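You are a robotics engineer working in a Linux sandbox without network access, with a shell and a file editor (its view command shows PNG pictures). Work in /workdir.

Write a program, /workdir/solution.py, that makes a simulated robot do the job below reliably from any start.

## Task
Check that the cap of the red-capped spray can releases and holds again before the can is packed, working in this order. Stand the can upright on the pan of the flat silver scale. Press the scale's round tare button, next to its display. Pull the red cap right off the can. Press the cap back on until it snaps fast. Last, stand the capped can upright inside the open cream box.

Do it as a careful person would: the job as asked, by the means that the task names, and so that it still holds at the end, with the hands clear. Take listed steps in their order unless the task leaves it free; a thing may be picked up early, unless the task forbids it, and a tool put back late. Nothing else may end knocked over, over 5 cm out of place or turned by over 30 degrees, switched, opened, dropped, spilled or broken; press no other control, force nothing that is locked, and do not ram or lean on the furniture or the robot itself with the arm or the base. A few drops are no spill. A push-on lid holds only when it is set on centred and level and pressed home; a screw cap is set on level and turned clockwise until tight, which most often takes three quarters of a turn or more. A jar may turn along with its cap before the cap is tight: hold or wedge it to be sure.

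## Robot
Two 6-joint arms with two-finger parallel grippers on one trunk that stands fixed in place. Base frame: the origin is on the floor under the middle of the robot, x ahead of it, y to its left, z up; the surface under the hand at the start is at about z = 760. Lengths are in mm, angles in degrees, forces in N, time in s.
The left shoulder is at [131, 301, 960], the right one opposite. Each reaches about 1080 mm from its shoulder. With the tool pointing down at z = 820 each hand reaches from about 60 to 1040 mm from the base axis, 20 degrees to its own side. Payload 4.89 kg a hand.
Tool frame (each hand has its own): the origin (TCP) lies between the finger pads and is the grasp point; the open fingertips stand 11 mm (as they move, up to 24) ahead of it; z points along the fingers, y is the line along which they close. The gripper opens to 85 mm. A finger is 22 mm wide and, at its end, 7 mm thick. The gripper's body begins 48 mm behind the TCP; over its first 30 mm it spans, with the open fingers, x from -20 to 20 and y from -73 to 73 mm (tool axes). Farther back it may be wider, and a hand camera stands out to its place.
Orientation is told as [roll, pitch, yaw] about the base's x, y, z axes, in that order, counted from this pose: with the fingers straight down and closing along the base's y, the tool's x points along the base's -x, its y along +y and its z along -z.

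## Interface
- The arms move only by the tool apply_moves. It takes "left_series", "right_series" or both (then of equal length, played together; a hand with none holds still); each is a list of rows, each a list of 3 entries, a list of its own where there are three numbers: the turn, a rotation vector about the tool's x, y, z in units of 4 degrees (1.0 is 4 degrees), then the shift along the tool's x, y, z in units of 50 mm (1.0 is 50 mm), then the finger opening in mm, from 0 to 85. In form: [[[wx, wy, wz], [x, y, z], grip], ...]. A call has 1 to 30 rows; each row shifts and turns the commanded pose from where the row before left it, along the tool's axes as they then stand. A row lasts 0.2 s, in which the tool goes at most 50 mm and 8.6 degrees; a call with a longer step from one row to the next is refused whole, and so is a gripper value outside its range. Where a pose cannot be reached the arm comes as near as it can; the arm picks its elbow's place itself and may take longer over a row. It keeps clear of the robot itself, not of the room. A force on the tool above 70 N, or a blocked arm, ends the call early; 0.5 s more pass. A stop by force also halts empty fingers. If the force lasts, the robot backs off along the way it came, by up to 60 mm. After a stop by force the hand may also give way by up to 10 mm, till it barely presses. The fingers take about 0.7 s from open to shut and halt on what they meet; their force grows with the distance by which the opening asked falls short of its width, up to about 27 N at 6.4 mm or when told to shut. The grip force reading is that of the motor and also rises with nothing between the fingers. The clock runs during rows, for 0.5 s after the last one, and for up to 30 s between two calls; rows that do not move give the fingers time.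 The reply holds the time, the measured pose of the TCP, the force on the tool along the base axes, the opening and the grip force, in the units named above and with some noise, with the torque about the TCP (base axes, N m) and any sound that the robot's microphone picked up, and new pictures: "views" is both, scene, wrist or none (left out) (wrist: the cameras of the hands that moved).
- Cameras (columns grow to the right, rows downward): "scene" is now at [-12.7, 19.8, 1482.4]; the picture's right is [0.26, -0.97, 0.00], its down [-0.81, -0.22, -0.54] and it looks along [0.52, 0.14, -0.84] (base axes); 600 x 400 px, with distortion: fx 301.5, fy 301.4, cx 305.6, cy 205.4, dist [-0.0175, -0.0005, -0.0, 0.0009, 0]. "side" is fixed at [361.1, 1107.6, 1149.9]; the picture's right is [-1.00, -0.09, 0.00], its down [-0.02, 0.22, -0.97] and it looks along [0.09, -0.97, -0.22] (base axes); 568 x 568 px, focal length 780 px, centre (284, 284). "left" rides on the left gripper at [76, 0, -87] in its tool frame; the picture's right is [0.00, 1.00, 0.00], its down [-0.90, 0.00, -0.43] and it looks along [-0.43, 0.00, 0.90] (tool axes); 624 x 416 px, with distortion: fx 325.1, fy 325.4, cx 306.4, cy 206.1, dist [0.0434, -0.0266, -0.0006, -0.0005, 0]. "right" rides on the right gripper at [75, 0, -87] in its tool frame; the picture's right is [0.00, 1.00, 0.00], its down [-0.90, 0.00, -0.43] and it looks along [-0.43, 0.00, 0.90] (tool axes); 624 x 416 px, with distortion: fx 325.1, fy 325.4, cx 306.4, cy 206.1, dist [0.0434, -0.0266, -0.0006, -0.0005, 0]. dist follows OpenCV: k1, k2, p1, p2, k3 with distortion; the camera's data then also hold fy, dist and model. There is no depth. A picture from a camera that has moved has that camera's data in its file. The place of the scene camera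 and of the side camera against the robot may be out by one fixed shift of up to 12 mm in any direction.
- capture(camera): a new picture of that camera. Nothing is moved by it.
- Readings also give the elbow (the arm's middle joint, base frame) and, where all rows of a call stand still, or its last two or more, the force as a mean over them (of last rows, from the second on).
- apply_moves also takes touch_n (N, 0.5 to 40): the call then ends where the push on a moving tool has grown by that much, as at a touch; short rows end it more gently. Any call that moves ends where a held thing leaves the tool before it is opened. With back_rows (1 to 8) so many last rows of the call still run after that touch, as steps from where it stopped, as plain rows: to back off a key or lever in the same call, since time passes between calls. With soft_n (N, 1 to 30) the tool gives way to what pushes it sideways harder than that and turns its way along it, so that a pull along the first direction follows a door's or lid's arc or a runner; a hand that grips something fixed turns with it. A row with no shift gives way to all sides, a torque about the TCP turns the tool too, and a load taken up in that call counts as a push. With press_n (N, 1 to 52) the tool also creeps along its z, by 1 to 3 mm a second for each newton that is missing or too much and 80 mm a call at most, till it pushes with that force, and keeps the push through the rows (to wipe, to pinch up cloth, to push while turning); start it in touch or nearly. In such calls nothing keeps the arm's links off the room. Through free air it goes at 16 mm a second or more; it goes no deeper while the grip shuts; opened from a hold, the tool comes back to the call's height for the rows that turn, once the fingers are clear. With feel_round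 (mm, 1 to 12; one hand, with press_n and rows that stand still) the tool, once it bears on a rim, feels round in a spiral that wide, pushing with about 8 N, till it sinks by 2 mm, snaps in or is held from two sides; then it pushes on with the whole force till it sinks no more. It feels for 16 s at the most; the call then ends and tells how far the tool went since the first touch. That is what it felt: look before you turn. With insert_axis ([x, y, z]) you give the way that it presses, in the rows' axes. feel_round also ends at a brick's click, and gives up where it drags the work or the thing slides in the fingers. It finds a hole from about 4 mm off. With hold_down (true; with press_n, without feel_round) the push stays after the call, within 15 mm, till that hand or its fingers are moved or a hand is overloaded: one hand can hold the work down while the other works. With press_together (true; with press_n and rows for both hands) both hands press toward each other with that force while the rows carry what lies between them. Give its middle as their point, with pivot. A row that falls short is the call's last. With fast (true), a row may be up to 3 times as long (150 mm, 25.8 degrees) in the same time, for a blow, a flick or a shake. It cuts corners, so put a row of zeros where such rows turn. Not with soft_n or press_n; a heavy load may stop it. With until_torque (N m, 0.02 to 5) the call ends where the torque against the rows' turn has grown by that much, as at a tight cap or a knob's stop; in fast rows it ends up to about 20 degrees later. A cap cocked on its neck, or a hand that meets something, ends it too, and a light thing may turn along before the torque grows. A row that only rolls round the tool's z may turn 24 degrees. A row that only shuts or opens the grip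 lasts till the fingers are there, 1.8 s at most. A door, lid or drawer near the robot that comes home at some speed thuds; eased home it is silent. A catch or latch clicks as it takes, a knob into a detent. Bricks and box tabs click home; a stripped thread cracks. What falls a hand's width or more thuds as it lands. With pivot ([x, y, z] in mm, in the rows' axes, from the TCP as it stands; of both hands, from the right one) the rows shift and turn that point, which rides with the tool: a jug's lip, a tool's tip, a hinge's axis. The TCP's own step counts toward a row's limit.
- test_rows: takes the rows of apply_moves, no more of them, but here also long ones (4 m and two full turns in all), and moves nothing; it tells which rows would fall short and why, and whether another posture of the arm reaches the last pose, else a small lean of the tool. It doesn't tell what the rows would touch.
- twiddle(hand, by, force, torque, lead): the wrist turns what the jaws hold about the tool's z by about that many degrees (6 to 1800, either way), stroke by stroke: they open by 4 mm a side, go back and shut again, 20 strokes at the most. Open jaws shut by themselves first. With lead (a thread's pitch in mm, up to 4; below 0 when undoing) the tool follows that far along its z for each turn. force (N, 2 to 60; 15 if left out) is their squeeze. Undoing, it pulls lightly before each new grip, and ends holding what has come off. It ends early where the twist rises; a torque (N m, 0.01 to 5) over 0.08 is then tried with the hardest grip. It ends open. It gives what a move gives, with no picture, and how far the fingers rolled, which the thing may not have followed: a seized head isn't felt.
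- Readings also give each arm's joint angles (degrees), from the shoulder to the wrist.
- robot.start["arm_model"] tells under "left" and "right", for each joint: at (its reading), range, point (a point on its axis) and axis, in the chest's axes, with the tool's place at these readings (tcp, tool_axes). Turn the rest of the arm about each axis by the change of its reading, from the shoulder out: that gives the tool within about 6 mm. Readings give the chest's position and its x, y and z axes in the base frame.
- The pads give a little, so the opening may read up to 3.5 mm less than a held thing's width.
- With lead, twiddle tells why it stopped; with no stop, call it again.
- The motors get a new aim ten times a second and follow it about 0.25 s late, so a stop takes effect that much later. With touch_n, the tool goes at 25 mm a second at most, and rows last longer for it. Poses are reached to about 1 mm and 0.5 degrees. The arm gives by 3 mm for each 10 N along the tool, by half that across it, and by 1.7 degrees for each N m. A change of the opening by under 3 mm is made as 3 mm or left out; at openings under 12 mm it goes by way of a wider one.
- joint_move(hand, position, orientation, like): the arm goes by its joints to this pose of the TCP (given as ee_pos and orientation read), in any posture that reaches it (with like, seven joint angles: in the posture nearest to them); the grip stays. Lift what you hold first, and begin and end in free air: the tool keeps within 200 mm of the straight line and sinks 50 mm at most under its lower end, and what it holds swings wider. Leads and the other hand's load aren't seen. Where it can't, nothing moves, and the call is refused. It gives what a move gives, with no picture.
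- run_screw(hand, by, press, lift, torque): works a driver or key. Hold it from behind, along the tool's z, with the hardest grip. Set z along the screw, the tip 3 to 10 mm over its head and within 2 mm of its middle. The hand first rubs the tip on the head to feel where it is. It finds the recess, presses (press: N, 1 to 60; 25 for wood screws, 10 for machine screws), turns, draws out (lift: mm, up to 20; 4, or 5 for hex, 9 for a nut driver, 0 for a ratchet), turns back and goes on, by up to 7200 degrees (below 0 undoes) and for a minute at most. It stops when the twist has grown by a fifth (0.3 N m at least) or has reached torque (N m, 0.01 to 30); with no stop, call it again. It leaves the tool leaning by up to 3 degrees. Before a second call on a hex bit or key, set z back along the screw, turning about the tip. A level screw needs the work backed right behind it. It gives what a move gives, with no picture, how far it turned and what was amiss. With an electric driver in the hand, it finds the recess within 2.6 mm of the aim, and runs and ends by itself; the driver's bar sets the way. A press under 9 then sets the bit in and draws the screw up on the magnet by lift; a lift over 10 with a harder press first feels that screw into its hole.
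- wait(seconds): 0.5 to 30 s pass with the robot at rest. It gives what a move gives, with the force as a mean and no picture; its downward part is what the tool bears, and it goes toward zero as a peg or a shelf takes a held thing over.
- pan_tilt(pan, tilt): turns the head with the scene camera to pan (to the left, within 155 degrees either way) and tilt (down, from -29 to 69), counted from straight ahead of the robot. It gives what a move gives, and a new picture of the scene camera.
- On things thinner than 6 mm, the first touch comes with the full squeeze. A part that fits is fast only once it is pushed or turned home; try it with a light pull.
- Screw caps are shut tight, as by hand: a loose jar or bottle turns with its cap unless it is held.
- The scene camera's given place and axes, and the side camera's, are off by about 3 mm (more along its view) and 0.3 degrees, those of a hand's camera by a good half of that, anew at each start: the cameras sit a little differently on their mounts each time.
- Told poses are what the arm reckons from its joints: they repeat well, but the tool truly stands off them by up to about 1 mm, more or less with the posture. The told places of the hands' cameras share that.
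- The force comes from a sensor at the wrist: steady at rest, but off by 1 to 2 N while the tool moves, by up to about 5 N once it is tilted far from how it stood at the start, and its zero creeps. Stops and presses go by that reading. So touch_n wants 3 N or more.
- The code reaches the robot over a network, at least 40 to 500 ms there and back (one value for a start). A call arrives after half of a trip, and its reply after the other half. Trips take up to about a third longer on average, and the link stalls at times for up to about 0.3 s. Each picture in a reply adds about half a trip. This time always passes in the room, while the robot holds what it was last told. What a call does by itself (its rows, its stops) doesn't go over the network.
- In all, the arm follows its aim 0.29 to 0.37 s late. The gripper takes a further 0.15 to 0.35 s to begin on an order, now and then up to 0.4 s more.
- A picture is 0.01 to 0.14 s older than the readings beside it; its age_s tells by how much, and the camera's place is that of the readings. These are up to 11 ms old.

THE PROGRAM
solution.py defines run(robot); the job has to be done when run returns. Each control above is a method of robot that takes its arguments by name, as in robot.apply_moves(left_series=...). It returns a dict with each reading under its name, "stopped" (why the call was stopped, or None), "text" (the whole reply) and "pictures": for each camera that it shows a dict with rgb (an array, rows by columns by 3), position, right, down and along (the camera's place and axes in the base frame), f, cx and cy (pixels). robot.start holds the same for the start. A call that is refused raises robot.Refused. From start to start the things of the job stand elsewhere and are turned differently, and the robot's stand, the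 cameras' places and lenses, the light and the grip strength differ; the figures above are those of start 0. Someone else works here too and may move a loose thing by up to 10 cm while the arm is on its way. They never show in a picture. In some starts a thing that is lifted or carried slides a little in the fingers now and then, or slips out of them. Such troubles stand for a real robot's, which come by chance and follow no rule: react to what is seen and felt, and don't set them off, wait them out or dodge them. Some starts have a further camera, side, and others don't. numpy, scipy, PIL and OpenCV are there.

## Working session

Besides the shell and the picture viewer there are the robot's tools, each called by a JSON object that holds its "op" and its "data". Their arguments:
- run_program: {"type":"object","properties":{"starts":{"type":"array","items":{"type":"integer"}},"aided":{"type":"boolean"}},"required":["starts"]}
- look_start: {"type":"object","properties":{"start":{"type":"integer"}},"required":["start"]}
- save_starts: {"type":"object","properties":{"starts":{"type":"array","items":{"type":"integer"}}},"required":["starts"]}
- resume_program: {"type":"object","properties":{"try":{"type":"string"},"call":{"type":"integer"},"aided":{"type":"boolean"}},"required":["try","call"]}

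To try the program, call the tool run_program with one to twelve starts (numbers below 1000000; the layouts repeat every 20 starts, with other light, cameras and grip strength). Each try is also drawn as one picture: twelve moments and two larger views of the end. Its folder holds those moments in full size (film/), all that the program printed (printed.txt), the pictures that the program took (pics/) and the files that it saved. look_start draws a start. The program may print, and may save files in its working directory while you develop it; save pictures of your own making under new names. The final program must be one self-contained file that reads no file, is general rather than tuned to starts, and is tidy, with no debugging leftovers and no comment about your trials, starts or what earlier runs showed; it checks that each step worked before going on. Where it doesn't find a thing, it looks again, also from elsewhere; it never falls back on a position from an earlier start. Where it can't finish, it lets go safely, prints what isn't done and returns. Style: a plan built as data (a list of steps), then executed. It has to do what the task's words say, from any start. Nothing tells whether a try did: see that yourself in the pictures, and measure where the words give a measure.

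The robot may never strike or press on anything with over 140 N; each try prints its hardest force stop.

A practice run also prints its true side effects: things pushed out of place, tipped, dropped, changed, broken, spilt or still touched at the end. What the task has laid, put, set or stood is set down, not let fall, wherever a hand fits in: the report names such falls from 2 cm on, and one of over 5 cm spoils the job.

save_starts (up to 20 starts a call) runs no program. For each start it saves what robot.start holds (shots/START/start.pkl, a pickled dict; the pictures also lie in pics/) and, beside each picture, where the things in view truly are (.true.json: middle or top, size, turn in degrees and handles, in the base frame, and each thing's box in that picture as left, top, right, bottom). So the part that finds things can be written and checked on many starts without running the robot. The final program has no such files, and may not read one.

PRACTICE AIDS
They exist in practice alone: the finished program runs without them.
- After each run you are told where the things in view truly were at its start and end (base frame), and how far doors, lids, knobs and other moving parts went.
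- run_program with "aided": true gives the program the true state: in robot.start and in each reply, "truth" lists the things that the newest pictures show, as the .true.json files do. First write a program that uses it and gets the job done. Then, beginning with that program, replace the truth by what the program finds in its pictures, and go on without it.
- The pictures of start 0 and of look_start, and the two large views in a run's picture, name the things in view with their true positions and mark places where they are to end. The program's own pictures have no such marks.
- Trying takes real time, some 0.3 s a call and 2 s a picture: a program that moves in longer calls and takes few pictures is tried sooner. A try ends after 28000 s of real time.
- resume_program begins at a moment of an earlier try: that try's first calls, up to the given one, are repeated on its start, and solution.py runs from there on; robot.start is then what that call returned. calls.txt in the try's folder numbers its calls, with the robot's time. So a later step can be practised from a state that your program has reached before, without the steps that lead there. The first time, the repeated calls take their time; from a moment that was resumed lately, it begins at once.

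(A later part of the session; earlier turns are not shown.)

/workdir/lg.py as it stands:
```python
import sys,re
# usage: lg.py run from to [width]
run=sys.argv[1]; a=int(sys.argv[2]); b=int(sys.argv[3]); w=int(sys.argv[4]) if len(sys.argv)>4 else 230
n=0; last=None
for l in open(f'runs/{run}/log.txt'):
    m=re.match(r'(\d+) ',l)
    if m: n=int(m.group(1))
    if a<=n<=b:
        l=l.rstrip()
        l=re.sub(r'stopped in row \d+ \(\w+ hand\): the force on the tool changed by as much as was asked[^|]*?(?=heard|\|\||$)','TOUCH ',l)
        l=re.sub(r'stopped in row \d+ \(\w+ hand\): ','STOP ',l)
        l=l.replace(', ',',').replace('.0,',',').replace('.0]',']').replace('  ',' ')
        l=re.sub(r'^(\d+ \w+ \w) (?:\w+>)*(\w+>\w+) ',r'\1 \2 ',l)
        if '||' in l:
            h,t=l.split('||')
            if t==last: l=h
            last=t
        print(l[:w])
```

```bash
cd /workdir && ls && cat build.sh mk.sh && wc -l src/*.py && python3 lg.py 029_start19 22 122 | cut -c1-200 | head -120
```

```text
base.py
build.sh
calib.py
dev.py
ev.py
exp1.py
exp2.py
forces.py
kin.py
lg.py
logs.py
m.py
mk.sh
mont.py
pics
pics.py
runs
shots
solution.py
spy.py
src
src_v1
src_v2
src_v3
start0
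t_btn.py
t_can.py
t_conf.py
t_flat.py
t_grip.py
t_grip2.py
t_held.py
t_lie.py
t_mask.py
t_ov.py
t_pan.py
t_reach.py
t_sc.py
t_slide.py
t_spot.py
truth.py
v
x
#!/bin/bash
cd /workdir; cat src/*.py > solution.py; [ "$1" = final ] || cat spy.py >> solution.py
[ -n "$2" ] && cat "$2" >> solution.py
python3 -c "import ast;ast.parse(open('solution.py').read())" && wc -l solution.py
#!/bin/bash
cd /workdir; ./build.sh dev x/faults.py; echo "$1" >> solution.py
   88 src/00_head.py
   41 src/10_view.py
  134 src/20_flat.py
   37 src/25_panel.py
  214 src/30_can.py
  329 src/40_hand.py
  688 src/50_job.py
 1531 total
22 appl l look_at>travel t283 [140.7,674.6,1079.9] [-0.1,-22,140.8] F [1.1,0,-0.1] g 85.1 0.1 || can [221,421,793] 90 lid [239,491,793] 90 box [521,-188] 133.0
23 appl l look_at>travel t288 [94.5,662.9,1080.2] [-0.3,-21.9,-75.4] F [-0.2,-0.9,-0.4] g 85.1 0.0 
24 appl l look_at>picture t290 [94.5,663,1080.1] [-0.3,-21.9,-75.5] F [0,-1.1,-0.3] g 85.1 0.0 
   = find_can Can[237.4,492.7,797.6] ax[0.23,0.97,0.03] [[0.9,0.43],[0.89,0.87]]
   = refine_can xy Can[238.5,489.5,793] ax[0.23,0.97,0] [[0.85,0.43],[0.84,0.84]]
25 appl l park>travel t298 [346,578.8,1133.4] [-0.1,-5.5,71.1] F [-0.8,0.1,-0.1] g 85.1 0.1 
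26 appl l park>travel t301 [430.1,550.8,1151.5] [0,-0.2,0] F [-0.9,0.4,-0.1] g 85.1 0.0 
27 test r can_travel>can_reach t-1 None None F None g None None 
28 test r can_travel>can_reach t-1 None None F None g None None 
29 test r can_travel>can_reach t-1 None None F None g None None 
30 test r can_travel>can_reach t-1 None None F None g None None 
31 test r can_travel>can_reach t-1 None None F None g None None 
32 test r can_travel>can_reach t-1 None None F None g None None 
33 test r can_travel>can_reach t-1 None None F None g None None 
34 test r can_travel>can_reach t-1 None None F None g None None 
35 test r can_travel>can_reach t-1 None None F None g None None 
36 test r can_travel>can_reach t-1 None None F None g None None 
37 test r can_travel>can_reach t-1 None None F None g None None 
38 test r can_travel>can_reach t-1 None None F None g None None 
39 test r can_travel>can_reach t-1 None None F None g None None 
40 test r can_travel>can_reach t-1 None None F None g None None 
41 test r can_travel>can_reach t-1 None None F None g None None 
42 test r can_travel>can_reach t-1 None None F None g None None 
43 test r can_travel>can_reach t-1 None None F None g None None 
44 test r can_travel>can_reach t-1 None None F None g None None 
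45 test r can_travel>can_reach t-1 None None F None g None None 
46 test r can_travel>can_reach t-1 None None F None g None None 
47 test r can_travel>can_reach t-1 None None F None g None None 
48 test r can_travel>can_reach t-1 None None F None g None None 
49 test r can_travel>can_reach t-1 None None F None g None None 
50 test r can_travel>can_reach t-1 None None F None g None None 
51 test r can_travel>can_reach t-1 None None F None g None None 
52 test r can_travel>can_reach t-1 None None F None g None None 
53 test r can_travel>can_reach t-1 None None F None g None None 
54 test r can_travel>can_reach t-1 None None F None g None None 
55 test r can_travel>can_reach t-1 None None F None g None None 
56 test r can_travel>can_reach t-1 None None F None g None None 
57 test r can_travel>can_reach t-1 None None F None g None None 
58 test r can_travel>can_reach t-1 None None F None g None None 
59 test r can_travel>can_reach t-1 None None F None g None None 
60 test r can_travel>can_reach t-1 None None F None g None None 
61 test r can_travel>can_reach t-1 None None F None g None None 
62 test r can_travel>can_reach t-1 None None F None g None None 
63 test r can_travel>can_reach t-1 None None F None g None None 
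64 test r can_travel>can_reach t-1 None None F None g None None 
65 test r can_travel>can_reach t-1 None None F None g None None 
66 test r can_travel>can_reach t-1 None None F None g None None 
67 test r can_travel>can_reach t-1 None None F None g None None 
68 test r can_travel>can_reach t-1 None None F None g None None 
69 test r can_travel>can_reach t-1 None None F None g None None 
70 test r can_travel>can_reach t-1 None None F None g None None 
71 test r can_travel>can_reach t-1 None None F None g None None 
72 test r can_travel>can_reach t-1 None None F None g None None 
73 test r can_travel>can_reach t-1 None None F None g None None 
74 test r can_travel>can_reach t-1 None None F None g None None 
75 test r can_travel>can_reach t-1 None None F None g None None 
76 test r can_travel>can_reach t-1 None None F None g None None 
77 test r can_travel>can_reach t-1 None None F None g None None 
78 test r can_travel>can_reach t-1 None None F None g None None 
79 appl r nudge>travel t326 [297.9,402.8,1031.1] [-0.3,-29.7,166.3] F [0.6,0.9,0.1] g 0.0 19.3 
80 appl r nudge>travel t328 [295.3,402.7,993.7] [0,-30,166.7] F [1.7,0.7,-0.4] g 0.0 19.4 
81 appl r make_ready>nudge t335 [219.9,421.6,858.8] [0,-30,166.7] F [0.4,0.1,0] g 0.0 19.6 
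82 appl r make_ready>nudge t337 [219.8,421.4,852.3] [0,-30,166.2] F [0.3,0.5,2] g 0.0 13.8 TOUCH 
83 appl r make_ready>nudge t339 [234.3,417.9,852.2] [0,-30.1,166.3] F [-0.2,-0.2,7] g 0.0 14.1 || can [228,419,793] 90 lid [246,489,793] 90 box [521,-188] 133.0
84 appl r make_ready>nudge t342 [278.2,407.4,845.8] [0,-30,166.2] F [-0.3,-0.1,0.7] g 0.0 19.7 || can [245,415,793] 90 lid [263,484,793] 90 box [521,-188] 133.0
85 appl r make_ready>nudge t345 [278.3,407.1,880.2] [0,-30,166.2] F [0.1,0.7,0.1] g 0.0 19.3 
86 appl r make_ready>nudge t348 [345.5,390.6,1000] [-0.2,-29.9,166.2] F [0,-0.3,0.4] g 0.0 18.9 
87 appl r travel>withdraw t349 [345.4,390.5,999.8] [-0.2,-29.9,166.2] F [-0.1,-0.1,0.1] g 0.0 19.3 
!! stand the can in the box: the right hand fell short of its aim
88 appl r regroup>withdraw t350 [344,389,1009.8] [-0.4,-29.8,166.2] F [0.7,0.4,-0.1] g 0.0 19.5 
!! stand the can in the box: the right hand fell short of its aim
89 appl r regroup>withdraw t351 [343.5,386.8,1019.2] [-0.7,-29.8,166.2] F [0.2,0.5,0] g 0.0 19.5 
!! stand the can in the box: the right hand fell short of its aim
90 appl r regroup>withdraw t352 [343.3,385.7,1022.2] [-0.7,-29.8,166.2] F [0.1,0.6,0] g 0.0 19.2 
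91 wait r regroup t355 [343.3,385.8,1022.3] [-0.7,-29.8,166.2] F [0,0.7,0.1] g 0.0 19.6 
92 appl r park>travel t361 [426.1,-549.4,1151.1] [0.2,0,-0.1] F [1,-0.1,-0.9] g 84.8 0.1 
93 test l can_travel>can_reach t-1 None None F None g None None 
94 appl l look_at>travel t365 [475.1,182.3,1179.9] [0,0.1,-30] F [-0.2,0.1,0] g 85.1 0.2 
95 appl l look_at>picture t366 [475.3,182.6,1180] [-0.1,0.1,-29.9] F [0,0.1,-0.4] g 85.1 0.0 
   = find_can None
96 test l can_travel>can_reach t-1 None None F None g None None 
97 appl l look_at>travel t370 [323.6,264.1,1179.3] [0.5,-0.2,-98.1] F [0.1,-0.3,0] g 85.1 0.0 
98 appl l look_at>picture t371 [323.7,264.1,1179.4] [0.4,-0.1,-98.1] F [0,-0.3,-0.1] g 85.1 0.1 
   = find_can Can[225.2,374.1,778.4] ax[0.12,-0.35,-0.93] [[0.62,0.21]]
99 appl l park>travel t376 [429.2,550.2,1150.7] [0.2,0.5,0.1] F [-0.1,-0.2,0.3] g 85.1 0.1 
100 test r can_travel>can_reach t-1 None None F None g None None 
101 appl r look_at>travel t379 [443.5,-228.6,1196.4] [-0.4,0.4,26.1] F [0.5,-0.3,-0.6] g 84.8 0.1 
102 appl r look_at>picture t380 [443.8,-228.7,1196.5] [-0.2,0.3,26.1] F [0.5,-0.4,0.2] g 84.8 0.1 
   = find_box Flat(523.3,-187.9,133.3 s0.93)
103 appl r park>travel t383 [431.8,-549.8,1149.2] [0.3,-0.3,0.4] F [0.4,0.4,-0.3] g 84.8 0.1 
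104 test l can_travel>can_reach t-1 None None F None g None None 
105 appl l look_at>travel t388 [304.7,600.9,1079.6] [0.1,-22.1,-97.6] F [0.7,-1.6,-0.3] g 85.1 0.0 
106 appl l look_at>picture t389 [304.7,600.9,1079.6] [0,-22.1,-97.5] F [0.5,-1.3,-0.1] g 85.1 0.0 
107 appl l look_at>travel t396 [233.3,609.9,1079.2] [-0.2,-22,118.6] F [0.9,0.3,-0.2] g 85.1 0.0 
108 appl l look_at>travel t401 [186.1,616.6,1079] [0.2,-21.9,-97.7] F [0.4,-1,-0.6] g 85.1 0.1 
109 appl l look_at>picture t403 [186.1,616.6,1078.9] [0.2,-21.9,-97.8] F [0.1,-1.3,-0.6] g 85.1 0.1 
   = find_can Can[261.8,486.7,797.1] ax[0.24,0.97,0.03] [[0.9,0.77],[0.9,0.88]]
   = refine_can xy Can[261.9,484.9,793] ax[0.24,0.97,0] [[0.86,0.73],[0.84,0.87]]
110 appl l park>travel t412 [383.9,563.3,1137.2] [-0.1,-4.2,49.9] F [-0.7,-0.1,-0.1] g 85.1 0.1 
111 appl l park>travel t414 [429.9,550.6,1151] [0,-0.1,0.1] F [-0.4,-0.2,-0.3] g 85.1 0.0 
112 test r can_travel>can_reach t-1 None None F None g None None 
113 test l can_travel>can_reach t-1 None None F None g None None 
114 test r can_travel>can_reach t-1 None None F None g None None 
115 test l can_travel>can_reach t-1 None None F None g None None 
116 appl l grasp>travel t420 [261.2,482.1,1030.2] [0.1,-35.2,-104] F [0.2,-1.9,-0.4] g 85.1 0.1 
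117 appl l grasp>travel t422 [261.3,482.2,868] [-0.2,-35.1,-103.8] F [0.2,-2.3,-1] g 85.1 0.0 
118 appl l confirm_can>picture t424 [261.1,482.1,868] [-0.2,-35,-103.8] F [0.4,-2.2,-0.5] g 85.1 0.2 
   = refine_can xy Can[260.2,485.4,793] ax[0.24,0.97,0] [[0.83,0.72]]
119 appl l stand_up>grasp t428 [261.3,482.5,793] [-0.2,-35,-103.8] F [0.4,-2.1,-0.7] g 85.1 0.1 
120 appl l confirm_can>picture t429 [261.3,482.5,793] [-0.2,-35,-103.8] F [0.3,-2.2,-0.8] g 85.1 0.0 
   = refine_can xy Can[260.3,484.9,793] ax[0.24,0.97,0] [[0.78,0]]
121 appl l take>set_fingers t432 [261,482.2,793.2] [-0.1,-34.9,-103.8] F [0.5,-2.3,-0.4] g 65.6 23.9 || can [244,414,793] 90 lid [261,484,793] 90 box [521,-188] 133.0
122 appl l take>picture t433 [261,482.2,793.2] [-0.1,-34.9,-103.8] F [0.4,-2.6,-0.5] g 65.6 23.2 
   = refine_can xy Can[260.2,479,790.7] ax[0.24,0.97,0] [[0.75,0]]
```

```bash
cd /workdir && cat src/50_job.py
```

```text
# ---------------------------------------------------------------- the job

HEAD_POSES = ((0, 55), (25, 50), (-25, 50), (0, 68))
CAP_GRIP, BODY_GRIP, LEAST_HOLD = CAN_HEIGHT - 26, 82.0, 10.0
SIDE_YAW, SIDE_LEAN = 75.0, -85.0
CARRY_SPEED, CLEARANCE, APPROACH = 120.0, 50.0, 75.0
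CAP_LIFT, MOST_PUSH, CAN_WEIGHT = 80.0, 52.0, 3.0

Grip = namedtuple("Grip", "effort hand place yaw lean end_lean")


class Bench:
    """The two hands and what they know of the things on the worktop.

    While the cap is off, `can` is the pose of the cap alone and `bare` that of the can under it.
    """

    def __init__(self, robot):
        self.link = Link(robot)
        self.left, self.right = Hand(self.link, "left"), Hand(self.link, "right")
        self.scale = self.box = self.can = self.bare = None
        self.overviews = cycle(self.ways_to_look())
        self.balked, self.leeway = [], 10.0

    @property
    def whole(self):
        return self.bare is None

    def other(self, hand):
        return self.right if hand is self.left else self.left

    def hands_for(self, hand, place):
        """The empty hands, this one first if the place suits it; each time the idle one makes way."""
        suits = hand.reach(place) < 900 and self.other(hand).reach(place) > 260
        for worker in (hand, self.other(hand))[::1 if suits else -1]:
            if not worker.holding:
                self.other(worker).park()
                yield worker

    # ------------------------------------------------------------ finding things

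    def look_at(self, hand, target, *how, **options):
        """Pictures of a target from this hand, or else from the other one."""
        for worker in self.hands_for(hand, target):
            if views := worker.look_at(target, *how, **options):
                return views
        raise Trouble("no hand can look there")

    def ways_to_look(self):
        """Ways to take a picture of the worktop."""
        def scene():
            return View(self.link.call("capture", camera="scene")["pictures"]["scene"])

        def into_box():
            if not self.box:
                return scene()
            floor = at(self.box.middle, BOX_FLOOR_Z)
            return self.look_at(self.right, floor, RIM_Z + 200, hidden=partial(self.hidden, floor))[0]

        def head(pan, tilt):
            self.right.park()
            self.left.park()
            return View(self.link.call("pan_tilt", pan=pan, tilt=tilt)["pictures"]["scene"])

        def wrist(hand, target):
            return self.look_at(hand, target, TABLE_Z + 420)[0]

        ways = [scene] + [partial(head, *pose) for pose in HEAD_POSES]
        ways.insert(2, into_box)
        return ways + [partial(wrist, hand, np.array([x, y * hand.side, TABLE_Z]))
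                       for hand in (self.left, self.right)
                       for x, y in ((480, 400), (620, 100), (300, 100))]

    def survey(self):
        """Look round until the scale, the box and the can all have a rough place."""
        for _ in range(14):
            if self.scale and self.box and self.can:
                return
            view = next(self.overviews)()
            self.scale = self.scale or find_scale(view, WORK_MIDDLE, WORK_REACH)
            self.box = self.box or find_box(view, WORK_MIDDLE, WORK_REACH)
            self.can = self.can or self.make_out([Colours(view)], 0.4)
        missing = [name for name in ("scale", "box", "can") if not getattr(self, name)]
        if missing:
            raise Trouble("not found: " + ", ".join(missing))

    def look_at_scale(self):
        self.right.park()
        hand, scale = self.left, self.scale
        hand.travel(hand.look_from(scale.middle, scale.yaw, TRAVEL_Z), scale.yaw)
        self.scale = find_scale(hand.picture(), scale.middle, MOVED_REACH)
        if not self.scale:
            raise Trouble("the scale is not where it was seen")

    def look_at_box(self):
        view = self.look_at(self.right, self.box.middle, RIM_Z + 260)[0]
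        self.box = find_box(view, self.box.middle, MOVED_REACH)
        if not self.box:
            raise Trouble("the box is not where it was seen")

    def hidden(self, target, camera):
        """How far the box's rim reaches into a camera's sight of a thing at the target."""
        crossing = target + (camera - target) * (RIM_Z - target[2]) / (camera[2] - target[2])
        return 2 * max(70 - self.box.gap(crossing) * (-1 if self.in_box(target) else 1), 0.0)

    def make_out(self, looks, least, **where):
        """The pose of the can, or of its lone cap, if all pictures show it clearly enough."""
        can = find_can(looks, self.whole, **where)
        return can if can and all(look.quality(can, self.whole)[0] > least for look in looks) else None

    def at_rest(self, looks, can):
        """Sharpen a pose that is nearly upright or nearly flat by setting it on its support."""
        support = self.support(self.middle_of(can))
        sunk = can.cap[2] - depth_below_cap(can.axis, self.whole) < support - 4
        if can.tilt < 9 or can.tilt > 171:
            axis = UP
        elif abs(can.tilt - 90) < (4 if self.whole and not sunk else 12):
            axis = heading(bearing(can.axis))
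        else:
            return can if self.whole or can.tilt < 90 else Can(can.cap, -can.axis)
        z = can.cap[2] if self.on_can(can) else support + depth_below_cap(axis, self.whole)
        return shift_can(looks, Can(at(can.cap, z), axis), self.whole)

    def locate_can(self, hand):
        """Find the exact pose of the can, or of its lone cap, in two pictures from a hand."""
        self.let_go(self.left)
        for _ in range(4):
            self.survey()
            target, self.can = self.middle_of(self.can), None
            target[2] = min(target[2], PAN_Z + (110 if self.whole else CAP_MIDDLE))
            views = self.look_at(hand, target, LOOK_Z, (60, -60), partial(self.hidden, target))
            looks = [Colours(view) for view in reversed(views)]
            if can := self.make_out(looks, 0.6, near=target, reach=350):
                self.can = self.at_rest(looks, can)
                if flat_distance(self.middle_of(can), target) < 70:
                    return self.can
            for look in looks:
                self.can = self.can or self.make_out([look], 0.6, near=target, reach=350)
        raise Trouble("the can could not be made out")

    def confirm_can(self, hand):
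        """Check from where the hand is now that the can has not moved.

        One picture is vague along its sight and along the can, and no two cameras quite agree.
        """
        look = Colours(hand.picture())
        can = shift_can([look], self.can, self.whole)
        moved = can.cap - self.can.cap
        for vague in (can.axis, unit(can.cap - look.view.origin)):
            moved -= (moved @ vague) * vague / 2
        if look.quality(can, self.whole)[0] < 0.4 or np.linalg.norm(moved) > self.leeway:
            self.leeway = min(self.leeway + 1.5, 16.0)
            raise Trouble("the can is not where it was seen")

    def middle_of(self, can):
        return can.along(BODY_GRIP if self.whole else CAP_MIDDLE)

    def on_can(self, cap):
        """Whether a lone cap is up at the top of the can."""
        return bool(cap and not self.whole and cap.cap[2] > PAN_Z + BODY_GRIP)

    def on_pan(self):
        return bool(self.can and self.can.tilt < 1
                    and flat_distance(self.can.foot, self.scale.point(PAN_AT)) < 35)

    def in_box(self, point):
        return self.box.gap(point) < -BOX_LIP

    def support(self, point):
        """The height of what a thing at this place stands on."""
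        if self.scale.gap(point) < 0:
            return PAN_Z
        return BOX_FLOOR_Z if self.in_box(point) else TABLE_Z

    # ------------------------------------------------------------ finding room

    def clearance(self, hand, place, yaw, lean, way_out=UP):
        """How far a hand that comes down to a pose stays from the ground, and from what stands on it."""
        points = hand.hull(place, tool_axes(yaw, lean))
        ground = points[:, 2] - np.where(self.scale.gap(points) < 4, PAN_Z, TABLE_Z)
        points = np.concatenate([points + rise * way_out for rise in range(0, 160, 30)])
        depth = np.clip((RIM_Z - points[:, 2]) / (RIM_Z - TABLE_Z), 0, 1)
        wall = self.box.gap(points) + BOX_TAPER * depth
        latch = np.maximum((np.abs(self.box.local(points)) - LATCH_REACH).max(axis=1), LATCH_Z - points[:, 2])
        wall = -wall - BOX_LIP if self.in_box(place) else np.minimum(wall - 5, latch)
        gaps = [np.maximum(wall, points[:, 2] - RIM_Z),
                np.maximum(work_area_margin(points), points[:, 2] - TRAVEL_Z)]
        if not self.whole:
            gaps.append(self.bare.gap(points))
        if self.other(hand).holding:
            gaps.append(3 * self.other(hand).gap(points))
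        return ground.min(), np.min(gaps)

    def end_leans(self, yaw, lean):
        """The leans at which a hand could put down what it takes with this one, each with its cost.

        Best it then stands; else it lies in a better place. A cap on its head takes two turns.
        """
        can = self.can
        swing = 90.0 if can.tilt > 135 else slope(can.axis, yaw)
        standing, lying = lean + swing, lean + swing - 90 * np.sign(swing)
        if (-25 if can.tilt < 25 else SIDE_LEAN - 3 if self.whole else -70) <= standing <= 35:
            yield standing, abs(standing) / 20
        elif 25 < can.tilt < 135 and abs(lying) <= 25:
            yield lying, 70.0

    def grips(self, hand):
        """The ways in which a hand has room to take the can, or its lone cap."""
        can = self.can
        tipped = np.hypot(*can.axis[:2]) * (3 < can.tilt < 177)
        outward = hand.outward(can.cap)
        yaws = bearing(can.axis) + np.array([0, 180]) if tipped else outward + np.arange(-165, 166, 15)
        if not self.whole:
            heights = CAP_GRIP, CAP_MIDDLE, CAP_MIDDLE + 3
        else:
            heights = (BODY_GRIP, 60, 100, 120, CAP_GRIP) if tipped else (CAP_GRIP,)
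        for yaw, lean, height in product(yaws, range(-70, 36, 5), heights):
            for end_lean, cost in self.end_leans(yaw, lean):
                place = can.along(height)
                ground, room = self.clearance(hand, place, yaw, lean)
                room -= 10 * sum(abs(wrap(yaw - balked.yaw, 180)) < 20 for balked in self.balked
                                 if flat_distance(balked.place, place) < 15)
                own = can.gap(place + GRIPPER_POINTS @ tool_axes(yaw, lean).T, self.whole).min()
                strain = max(hand.strain(point, yaw, lean) for point in (place, in_free_air(place)))
                if not self.whole and can.tilt < 3:
                    strain += hand.strain(in_free_air(self.bare.cap), hand.outward(self.bare.cap), lean)
                if min(ground, own - 3, room + 4) > 0 and strain < 28:
                    cost += abs(height - heights[0]) * (0.1 + tipped / 3)
                    cost += abs(wrap(yaw - outward)) / 20 + abs(lean) / 8
                    yield Grip(cost + strain + max(35 - room, 0) + max(6 - ground, 0),
                               hand, place, yaw, lean, end_lean)

    def free_spot(self, hand, lean, hang):
        """A place in the open for both hands to reach, and a yaw to put the load down there.

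        The hand takes this lean just above the place, turned away from its own forearm.
        """
        def poses(place, yaw):
            over, back = at(place, PAN_Z + CLEARANCE + hang), drawn_back(place, yaw, lean)
            return [(at(place, RIM_Z + CLEARANCE + hang), yaw, hand.lean), (over, yaw, hand.lean),
                    (over, yaw, lean), (place, yaw, lean), (back, yaw, lean), (in_free_air(back), yaw, lean)]

        def merit(option):
            place, way = option[0], poses(*option)
            room = min(self.box.gap(place) - hang, self.scale.gap(place) - 30, 70,
                       *(self.clearance(hand, *pose)[1] for pose in way[3:5]))
            return (room - 2 * max(hand.strain(*pose) for pose in way)
                    - self.other(hand).strain(place, 0.0) - flat_distance(place, hand.aim) / 30)

        cap, axis = np.array(hand.load) @ tool_axes(0.0, lean).T
        z = TABLE_Z + depth_below_cap(axis, self.whole) - cap[2]
        places = [np.array([x, y, z]) for x in range(280, 690, 40) for y in range(-280, int(self.scale.y), 40)]
        options = [(place, hand.outward(place) + hand.side * swing) for place in places
                   if min(self.box.gap(place), self.scale.gap(place)) > 45 for swing in (35, 55, 75)]
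        for option in sorted(options, key=merit, reverse=True)[:20]:
            if hand.can_reach(poses(*option)):
                return option
        raise Trouble("there is no room to stand the can up")

    def detour(self, start, end):
        """The waypoints, if any, by which a can that hangs low keeps off the box."""
        def room(a, b):
            return self.box.gap(np.linspace(a[:2], b[:2], 25)).min()

        least = min(CAN_RADIUS + 35, room(start, start) - 1, room(end, end) - 1)
        if room(start, end) >= least:
            return []
        corners = [at((x, y), end[2]) for x in range(220, 740, 25) for y in range(-500, 500, 25)]
        corners = [c for c in corners if min(room(start, c), room(c, end)) >= least]
        if not corners:
            raise Trouble("there is no way round the box")
        return [min(corners, key=lambda c: flat_distance(start, c) + flat_distance(c, end))]

    # ------------------------------------------------------------ taking and putting

    def choose_grip(self, *hands):
        """The easiest grip that one of these hands can get to, rather the first one's; or None."""
        grips = sorted((grip for hand in hands for grip in self.grips(hand)),
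                       key=lambda grip: grip.effort + 20 * hands.index(grip.hand))
        for grip in grips[:40]:
            self.other(grip.hand).park()
            if grip.hand.can_travel([grip.place], grip.yaw, grip.lean):
                return grip
        return None

    def grasp(self, *hands):
        """Close the best suited hand on the can, or on its lone cap; give the grip."""
        grip = self.choose_grip(*hands)
        if not grip:
            raise Trouble("no hand can get at the can")
        hand = grip.hand
        hand.travel(grip.place + APPROACH * UP, grip.yaw, grip.lean)
        self.confirm_can(hand)
        if hand.move(grip.place, touch=6):
            self.balked.append(grip)
            raise Trouble(f"the {hand.name} hand met something on its way down")
        self.confirm_can(hand)
        hand.take(self.can)
        return grip

    def lift(self, hand):
        """Lift what a hand has just taken, and check that it comes along."""
        hand.shift((PAN_Z + CLEARANCE - self.support(hand.aim)) * UP, speed=60.0)
        self.check_grip(hand)

    def check_grip(self, hand):
< truncated lines 309-342 >
...8.0))
        if touched:
            hand.check_load()
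        if not touched or hand.held.foot[2] > foot[2] + 12:
            self.hold_at(hand, at(foot, hand.held.foot[2] + CLEARANCE))
            raise Trouble("the can did not come to rest where it should")
        hand.set_fingers(OPEN)
        hand.withdraw()

    def let_go(self, hand):
        """Lower what a hand holds until something bears it, then open and withdraw."""
        if hand.holding:
            self.other(hand).park()
            hand.move(at(hand.aim, TABLE_Z + 10), touch=4, speed=15.0)
            hand.set_fingers(OPEN)
        hand.withdraw()

    def make_ready(self, hand):
        """See to it that the can, or its lone cap, stands upright where this hand can take it."""
        for _ in range(6):
            last = self.can
            can = self.locate_can(hand)
            if not (self.whole or self.on_can(can)):
                self.can = can = self.top_of_cap(can, last)
            under_left_arm = not (self.whole or self.on_can(can)) and can.cap[1] > self.scale.y
            if can.tilt < 1 and not under_left_arm and self.choose_grip(hand):
                return
            if self.choose_grip(self.left, self.right):
                self.stand_up()
            else:
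                self.nudge()
        raise Trouble("the can could not be stood up")

    def fetch(self, hand):
        """Lift the can by its cap. A cap that comes without the can's weight is pressed on again."""
        self.make_ready(hand)
        self.grasp(hand)
        seat = hand.held.cap
        self.lift(hand)
        if hand.weight < CAN_WEIGHT / 2:
            self.recap(hand, seat)
            raise Trouble("the cap was loose")

    # ------------------------------------------------------------ putting the cap on

    def settle_cap(self, hand, seat):
        """Lower the held cap onto the can, giving way to the dome until it sits in the middle."""
        self.hold_at(hand, seat + CAP_LIFT * UP, hand.outward(seat), CAP_MIDDLE)
        hand.rest(2)
        hand.idle_force = hand.force
        self.hold_at(hand, seat + 45 * UP, height=CAP_MIDDLE, speed=60.0)
        hand.check_load()
        if not self.hold_at(hand, seat + 14 * UP, height=CAP_MIDDLE, touch=3):
            self.hold_at(hand, seat - 12 * UP, height=CAP_MIDDLE, speed=6.0, touch=3)
        for _ in range(14):
            push = hand.force - hand.idle_force
            centred = np.linalg.norm(push[:2]) < 0.25 * push[2] + 0.5
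            if push[2] > 3 and centred and hand.held.cap[2] < seat[2] + 8:
                break
            hand.shift(at(0.4 * push, -1.5 * (push[2] < 5)), bearing_on=True)

    def push_home(self, hand):
        """Push ever harder until the cap snaps or the fingers slide; tell whether it snapped."""
        start = hand.place
        for _ in range(16):
            if self.link.heard("snap") or -hand.weight > MOST_PUSH - 5 or hand.place[2] < start[2] - 6:
                break
            hand.shift(-3 * UP, bearing_on=True)
        hand.move(hand.place, bearing_on=True)
        return self.link.heard("snap")

    def push_with_fingertips(self, hand, seat):
        """Press on the cap's top, for a cap that needs more than the grip can give."""
        top = tips_at(seat + CAP_HEIGHT / 2 * UP, hand.yaw, hand.lean)
        hand.set_fingers(OPEN)
        hand.move(top + 20 * UP, speed=80.0)
        hand.set_fingers(SHUT)
        hand.move(top - 12 * UP, speed=8.0, touch=4)
        snapped = hand.place[2] < top[2] + 9 and self.push_home(hand)
        hand.withdraw()
        return snapped

    def recap(self, hand, seat):
        """Press the held cap on at its seat and let go; tell whether it snapped and stayed."""
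        self.link.listen()
        self.settle_cap(hand, seat)
        snapped = self.push_home(hand) or self.push_with_fingertips(hand, seat)
        hand.set_fingers(OPEN)
        hand.withdraw()
        return snapped and not self.link.heard("pop")

    # ------------------------------------------------------------ when something has fallen

    def top_of_cap(self, cap, last):
        """Tell a fallen cap's top from its mouth: by a fingertip, or by how it was laid down."""
        if cap.tilt > 1:
            return Can(cap.cap, cap.axis * (-1 if last and last.axis @ cap.axis < 0 else 1))
        hand, top = next(self.hands_for(self.right, cap.cap)), cap.along(CAN_HEIGHT + SHUT_TIP)
        hand.travel(top + 20 * UP, hand.outward(top), opening=SHUT)
        closed = hand.move(top - 14 * UP, touch=3, speed=10.0)
        hand.withdraw()
        return Can(cap.cap, UP if closed else -UP)

    def stand_up(self):
        """Pick up a fallen can or cap, turn it toward upright and put it down in the open."""
        grip = self.grasp(self.left, self.right)
        hand = grip.hand
        hang = max(np.linalg.norm(hand.load.foot), np.linalg.norm(hand.load.cap)) if self.whole else 40.0
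        self.lift(hand)
        try:
            place, yaw = self.free_spot(hand, grip.end_lean, hang)
            low, high = PAN_Z + CLEARANCE + hang, RIM_Z + CLEARANCE + hang
            in_the_open = self.whole and self.box.gap(np.linspace(hand.aim, place, 25)).min() > hang + 40
            level = low if in_the_open else high
            self.carry(hand, at(hand.aim, level))
            self.carry(hand, at(place, level), yaw)
            if not self.carry(hand, at(place, low), touch=6):
                self.carry(hand, hand.aim, yaw, grip.end_lean)
        finally:
            self.let_go(hand)

    def nudge(self):
        """Roll a fallen can or cap toward the open with the fingertips, to make room for a grip."""
        can, middle = self.can, self.middle_of(self.can)
        if self.box.gap(middle) > 120:
            way = at(WORK_MIDDLE, 0) - middle
        else:
            way = (self.box.middle - middle) * (1 if self.in_box(middle) else -3)
        tops = [can.cap + CAP_HEIGHT / 2 * can.axis * np.sign(can.axis[2])]
        if 70 < can.tilt < 110:
            across = heading(bearing(can.axis) + 90)
            way = across * (way @ across)
            tops = [can.along(height) + CAN_RADIUS * UP
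                    for height in ((BODY_GRIP, 50, 115, 20, CAP_MIDDLE) if self.whole else (CAP_MIDDLE,))]
        yaw, stroke = bearing(-way), min(2 * np.hypot(*way[:2]), 60.0) * heading(bearing(way))

        def start(top, lean):
            return tips_at(top + (15 + lean / 5) * heading(yaw), yaw, lean), -tool_axes(yaw, lean)[:, 2]

        def merit(option):
            hand, top, lean = option
            place, way_out = start(top, lean)
            return min(min(self.clearance(hand, point, yaw, lean, way_out)[1], 15)
                       - hand.strain(point, yaw, lean) for point in (place, place + stroke)) - lean / 20

        options = product((self.left, self.right), tops, range(0, 61, 10))
        for hand, top, lean in sorted(options, key=merit, reverse=True)[:40]:
            place, way_out = start(top, lean)
            self.other(hand).park()
            if hand.can_travel([place + 170 * way_out, place, place + stroke], yaw, lean):
                break
        else:
            raise Trouble("no hand can get at the can")
        hand.travel(place + 170 * way_out, yaw, lean, SHUT)
        if (not hand.move(place + 14 * way_out, touch=4)
                and hand.move(place + 14 * (way_out - 2 * UP), touch=4, speed=8.0)):
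            if not hand.shift(stroke / 4 - 3 * UP, speed=15.0, touch=25):
                hand.shift(stroke * 3 / 4, touch=25)
        hand.move(hand.aim + 30 * UP, touch=6)
        hand.move(hand.aim + 140 * way_out, speed=80.0)

    def regroup(self):
        """After trouble: take the empty hands up, let things come to rest and find what is lost."""
        for hand in (self.right, self.left):
            if not hand.holding:
                hand.withdraw()
        self.link.wait(2.0)
        self.survey()


class Job(Bench):
    """The steps of the work. Each checks its result and can be begun again after trouble."""

    def __init__(self, robot):
        super().__init__(robot)
        self.seat = None

    def stand_on_pan(self):
        hand = self.left
        if not hand.holding:
            self.look_at_scale()
            self.fetch(hand)
        over = self.scale.point(PAN_AT) + CLEARANCE * UP
        if self.can.foot[2] < over[2] - 6:
            self.hold_at(hand, at(self.can.foot, over[2]))
        for point in self.detour(self.can.foot, over):
            self.hold_at(hand, point, self.scale.yaw)
        self.scale = self.hold_over(hand, self.scale, PAN_AT, over[2], 0.0)
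        self.set_down(hand, self.scale.point(PAN_AT))
        self.look_at_scale()
        self.locate_can(hand)
        if not self.on_pan():
            raise Trouble("the can does not stand on the pan")

    def press_tare(self):
        hand = self.left
        if not self.on_pan():
            self.stand_on_pan()
        above = at(self.scale.point(BUTTON_AT), BUTTON_Z + 70)
        hand.travel(above, self.scale.yaw, opening=SHUT)
        button = find_button(hand.picture(), self.scale)
        if button is None:
            self.look_at_scale()
            raise Trouble("the tare button is not where it is due")
        clicks = 0
        for force in (6, 12, 24, 40):
            self.link.listen()
            hand.move(button + (SHUT_TIP + 7) * UP, speed=80.0)
            hand.move(button + (SHUT_TIP - 6 - force / 3) * UP, speed=4.0, touch=force)
            hand.move(above, self.scale.yaw, 0.0, speed=80.0)
            clicks += self.link.heard("click")
            self.link.wait(3.0)
            zero = shows_zero(hand.picture(), self.scale, button)
            if zero or clicks > (zero is False):
                return
        raise Trouble("the scale did not take the tare")

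    def hold_body(self):
        """Take the can on the pan round its body, from the side, with the left hand."""
        hand = self.left
        can = self.bare or self.can
        place = can.along(BODY_GRIP)
        self.right.park()
        hand.travel(place - 130 * tool_axes(SIDE_YAW, SIDE_LEAN)[:, 2], SIDE_YAW, SIDE_LEAN)
        if self.whole:
            self.confirm_can(hand)
        if hand.move(place, touch=6):
            raise Trouble("the left hand met something beside the can")
        hand.take(can)
        if self.whole:
            self.can = hand.held

    def take_cap(self):
        """Have the left hand hold the can's body and the right one the cap, wherever that is."""
        if self.whole:
            self.locate_can(self.left)
            if not self.on_pan():
                self.stand_on_pan()
        else:
            self.make_ready(self.right)
        self.hold_body()
        self.grasp(self.right)
        self.ease_sideways()
        if self.whole:
            self.bare, self.seat = self.left.held, self.right.held.cap

    def ease_sideways(self):
        """Let the right hand give way until it no longer pushes the held can aside."""
        hand = self.right
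        for _ in range(3):
            strain = (hand.force - hand.idle_force) * (1, 1, 0)
            if np.linalg.norm(strain) > 2.5:
                hand.shift(0.2 * strain, bearing_on=True)

    def pull_cap(self):
        hand = self.right
        if not (hand.holding and self.left.holding):
            self.take_cap()
        start, lean = hand.place, hand.lean
        self.link.listen()
        for step in range(12):
            hand.shift(3.5 * UP, lean=lean + 1.5 * (-1) ** step * (step > 1), bearing_on=True)
            if self.link.heard("pop") or hand.place[2] > start[2] + 12:
                break
        if hand.weight > 5:
            hand.move(hand.place, bearing_on=True)
            hand.set_fingers(OPEN)
            raise Trouble("the cap slid in the fingers and stayed on")
        over = self.seat + CAP_LIFT * UP
        self.carry(hand, at(hand.aim, over[2]), speed=60.0)
        if Colours(self.left.picture()).quality(Can(self.seat, UP), whole=False)[0] > 0.4:
            raise Trouble("the cap is still on the can")

    def press_cap(self):
        if not (self.right.holding and self.left.holding):
            self.pull_cap()
        if not self.recap(self.right, self.seat):
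            raise Trouble("the cap has not snapped fast")
        self.can, self.bare = self.left.held, None
        self.left.set_fingers(OPEN)
        self.left.withdraw()

    def pack(self):
        hand = self.right
        if not hand.holding:
            self.look_at_box()
            self.fetch(hand)
        if not (self.in_box(self.can.foot) and self.can.foot[2] < RIM_Z):
            self.lift_into_box(hand)
        self.hold_at(hand, at(self.box.middle, BOX_FLOOR_Z + CLEARANCE))
        self.set_down(hand, at(self.box.middle, BOX_FLOOR_Z))
        can = self.locate_can(hand)
        self.look_at_box()
        if can.tilt > 1 or self.box.gap(can.foot) > -CAN_RADIUS:
            raise Trouble("the can does not stand in the box")
        hand.park()

    def lift_into_box(self, hand):
        """Carry the can low to the box, over its rim and a little way down into its middle."""
        over = RIM_Z + CLEARANCE
        if self.can.foot[2] < RIM_Z:
            way = np.linspace(self.can.foot, self.box.middle, 60)
            beside = way[max(np.argmax(self.box.gap(way) < CAN_RADIUS + 100) - 1, 0)]
            self.hold_at(hand, at(beside, PAN_Z + CLEARANCE))
            self.check_grip(hand)
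        self.hold_at(hand, at(self.can.foot, over))
        askew = hand.yaw - self.box.yaw
        self.box = self.hold_over(hand, self.box, (0, 0), over, askew + wrap(90 - askew, 180))
        if self.hold_at(hand, at(self.box.middle, RIM_Z - 15), touch=5):
            self.hold_at(hand, at(self.can.foot, over))
            raise Trouble("the can met something at the box's rim")


Step = namedtuple("Step", "words action tries")
PLAN = [
    Step("find the scale, the box and the can", Job.survey, 2),
    Step("stand the can on the scale's pan", Job.stand_on_pan, 12),
    Step("press the tare button", Job.press_tare, 6),
    Step("pull the cap off", Job.pull_cap, 10),
    Step("press the cap back on", Job.press_cap, 10),
    Step("stand the can in the box", Job.pack, 12),
]


def carry_out(job, step):
    """Try a step until it has worked; tell whether it did."""
    for attempt in range(step.tries):
        try:
            if attempt:
                job.regroup()
            step.action(job)
            return True
        except Trouble as trouble:
            print(f"{step.words}: {trouble}")
    return False


def run(robot):
    job = Job(robot)
    for number, step in enumerate(PLAN):
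        if not carry_out(job, step):
            for hand in (job.right, job.left):
                with suppress(Trouble):
                    job.let_go(hand)
            print("Not done:", "; ".join(left.words for left in PLAN[number:]))
            return
    print("Done: the capped can stands in the box.")
```

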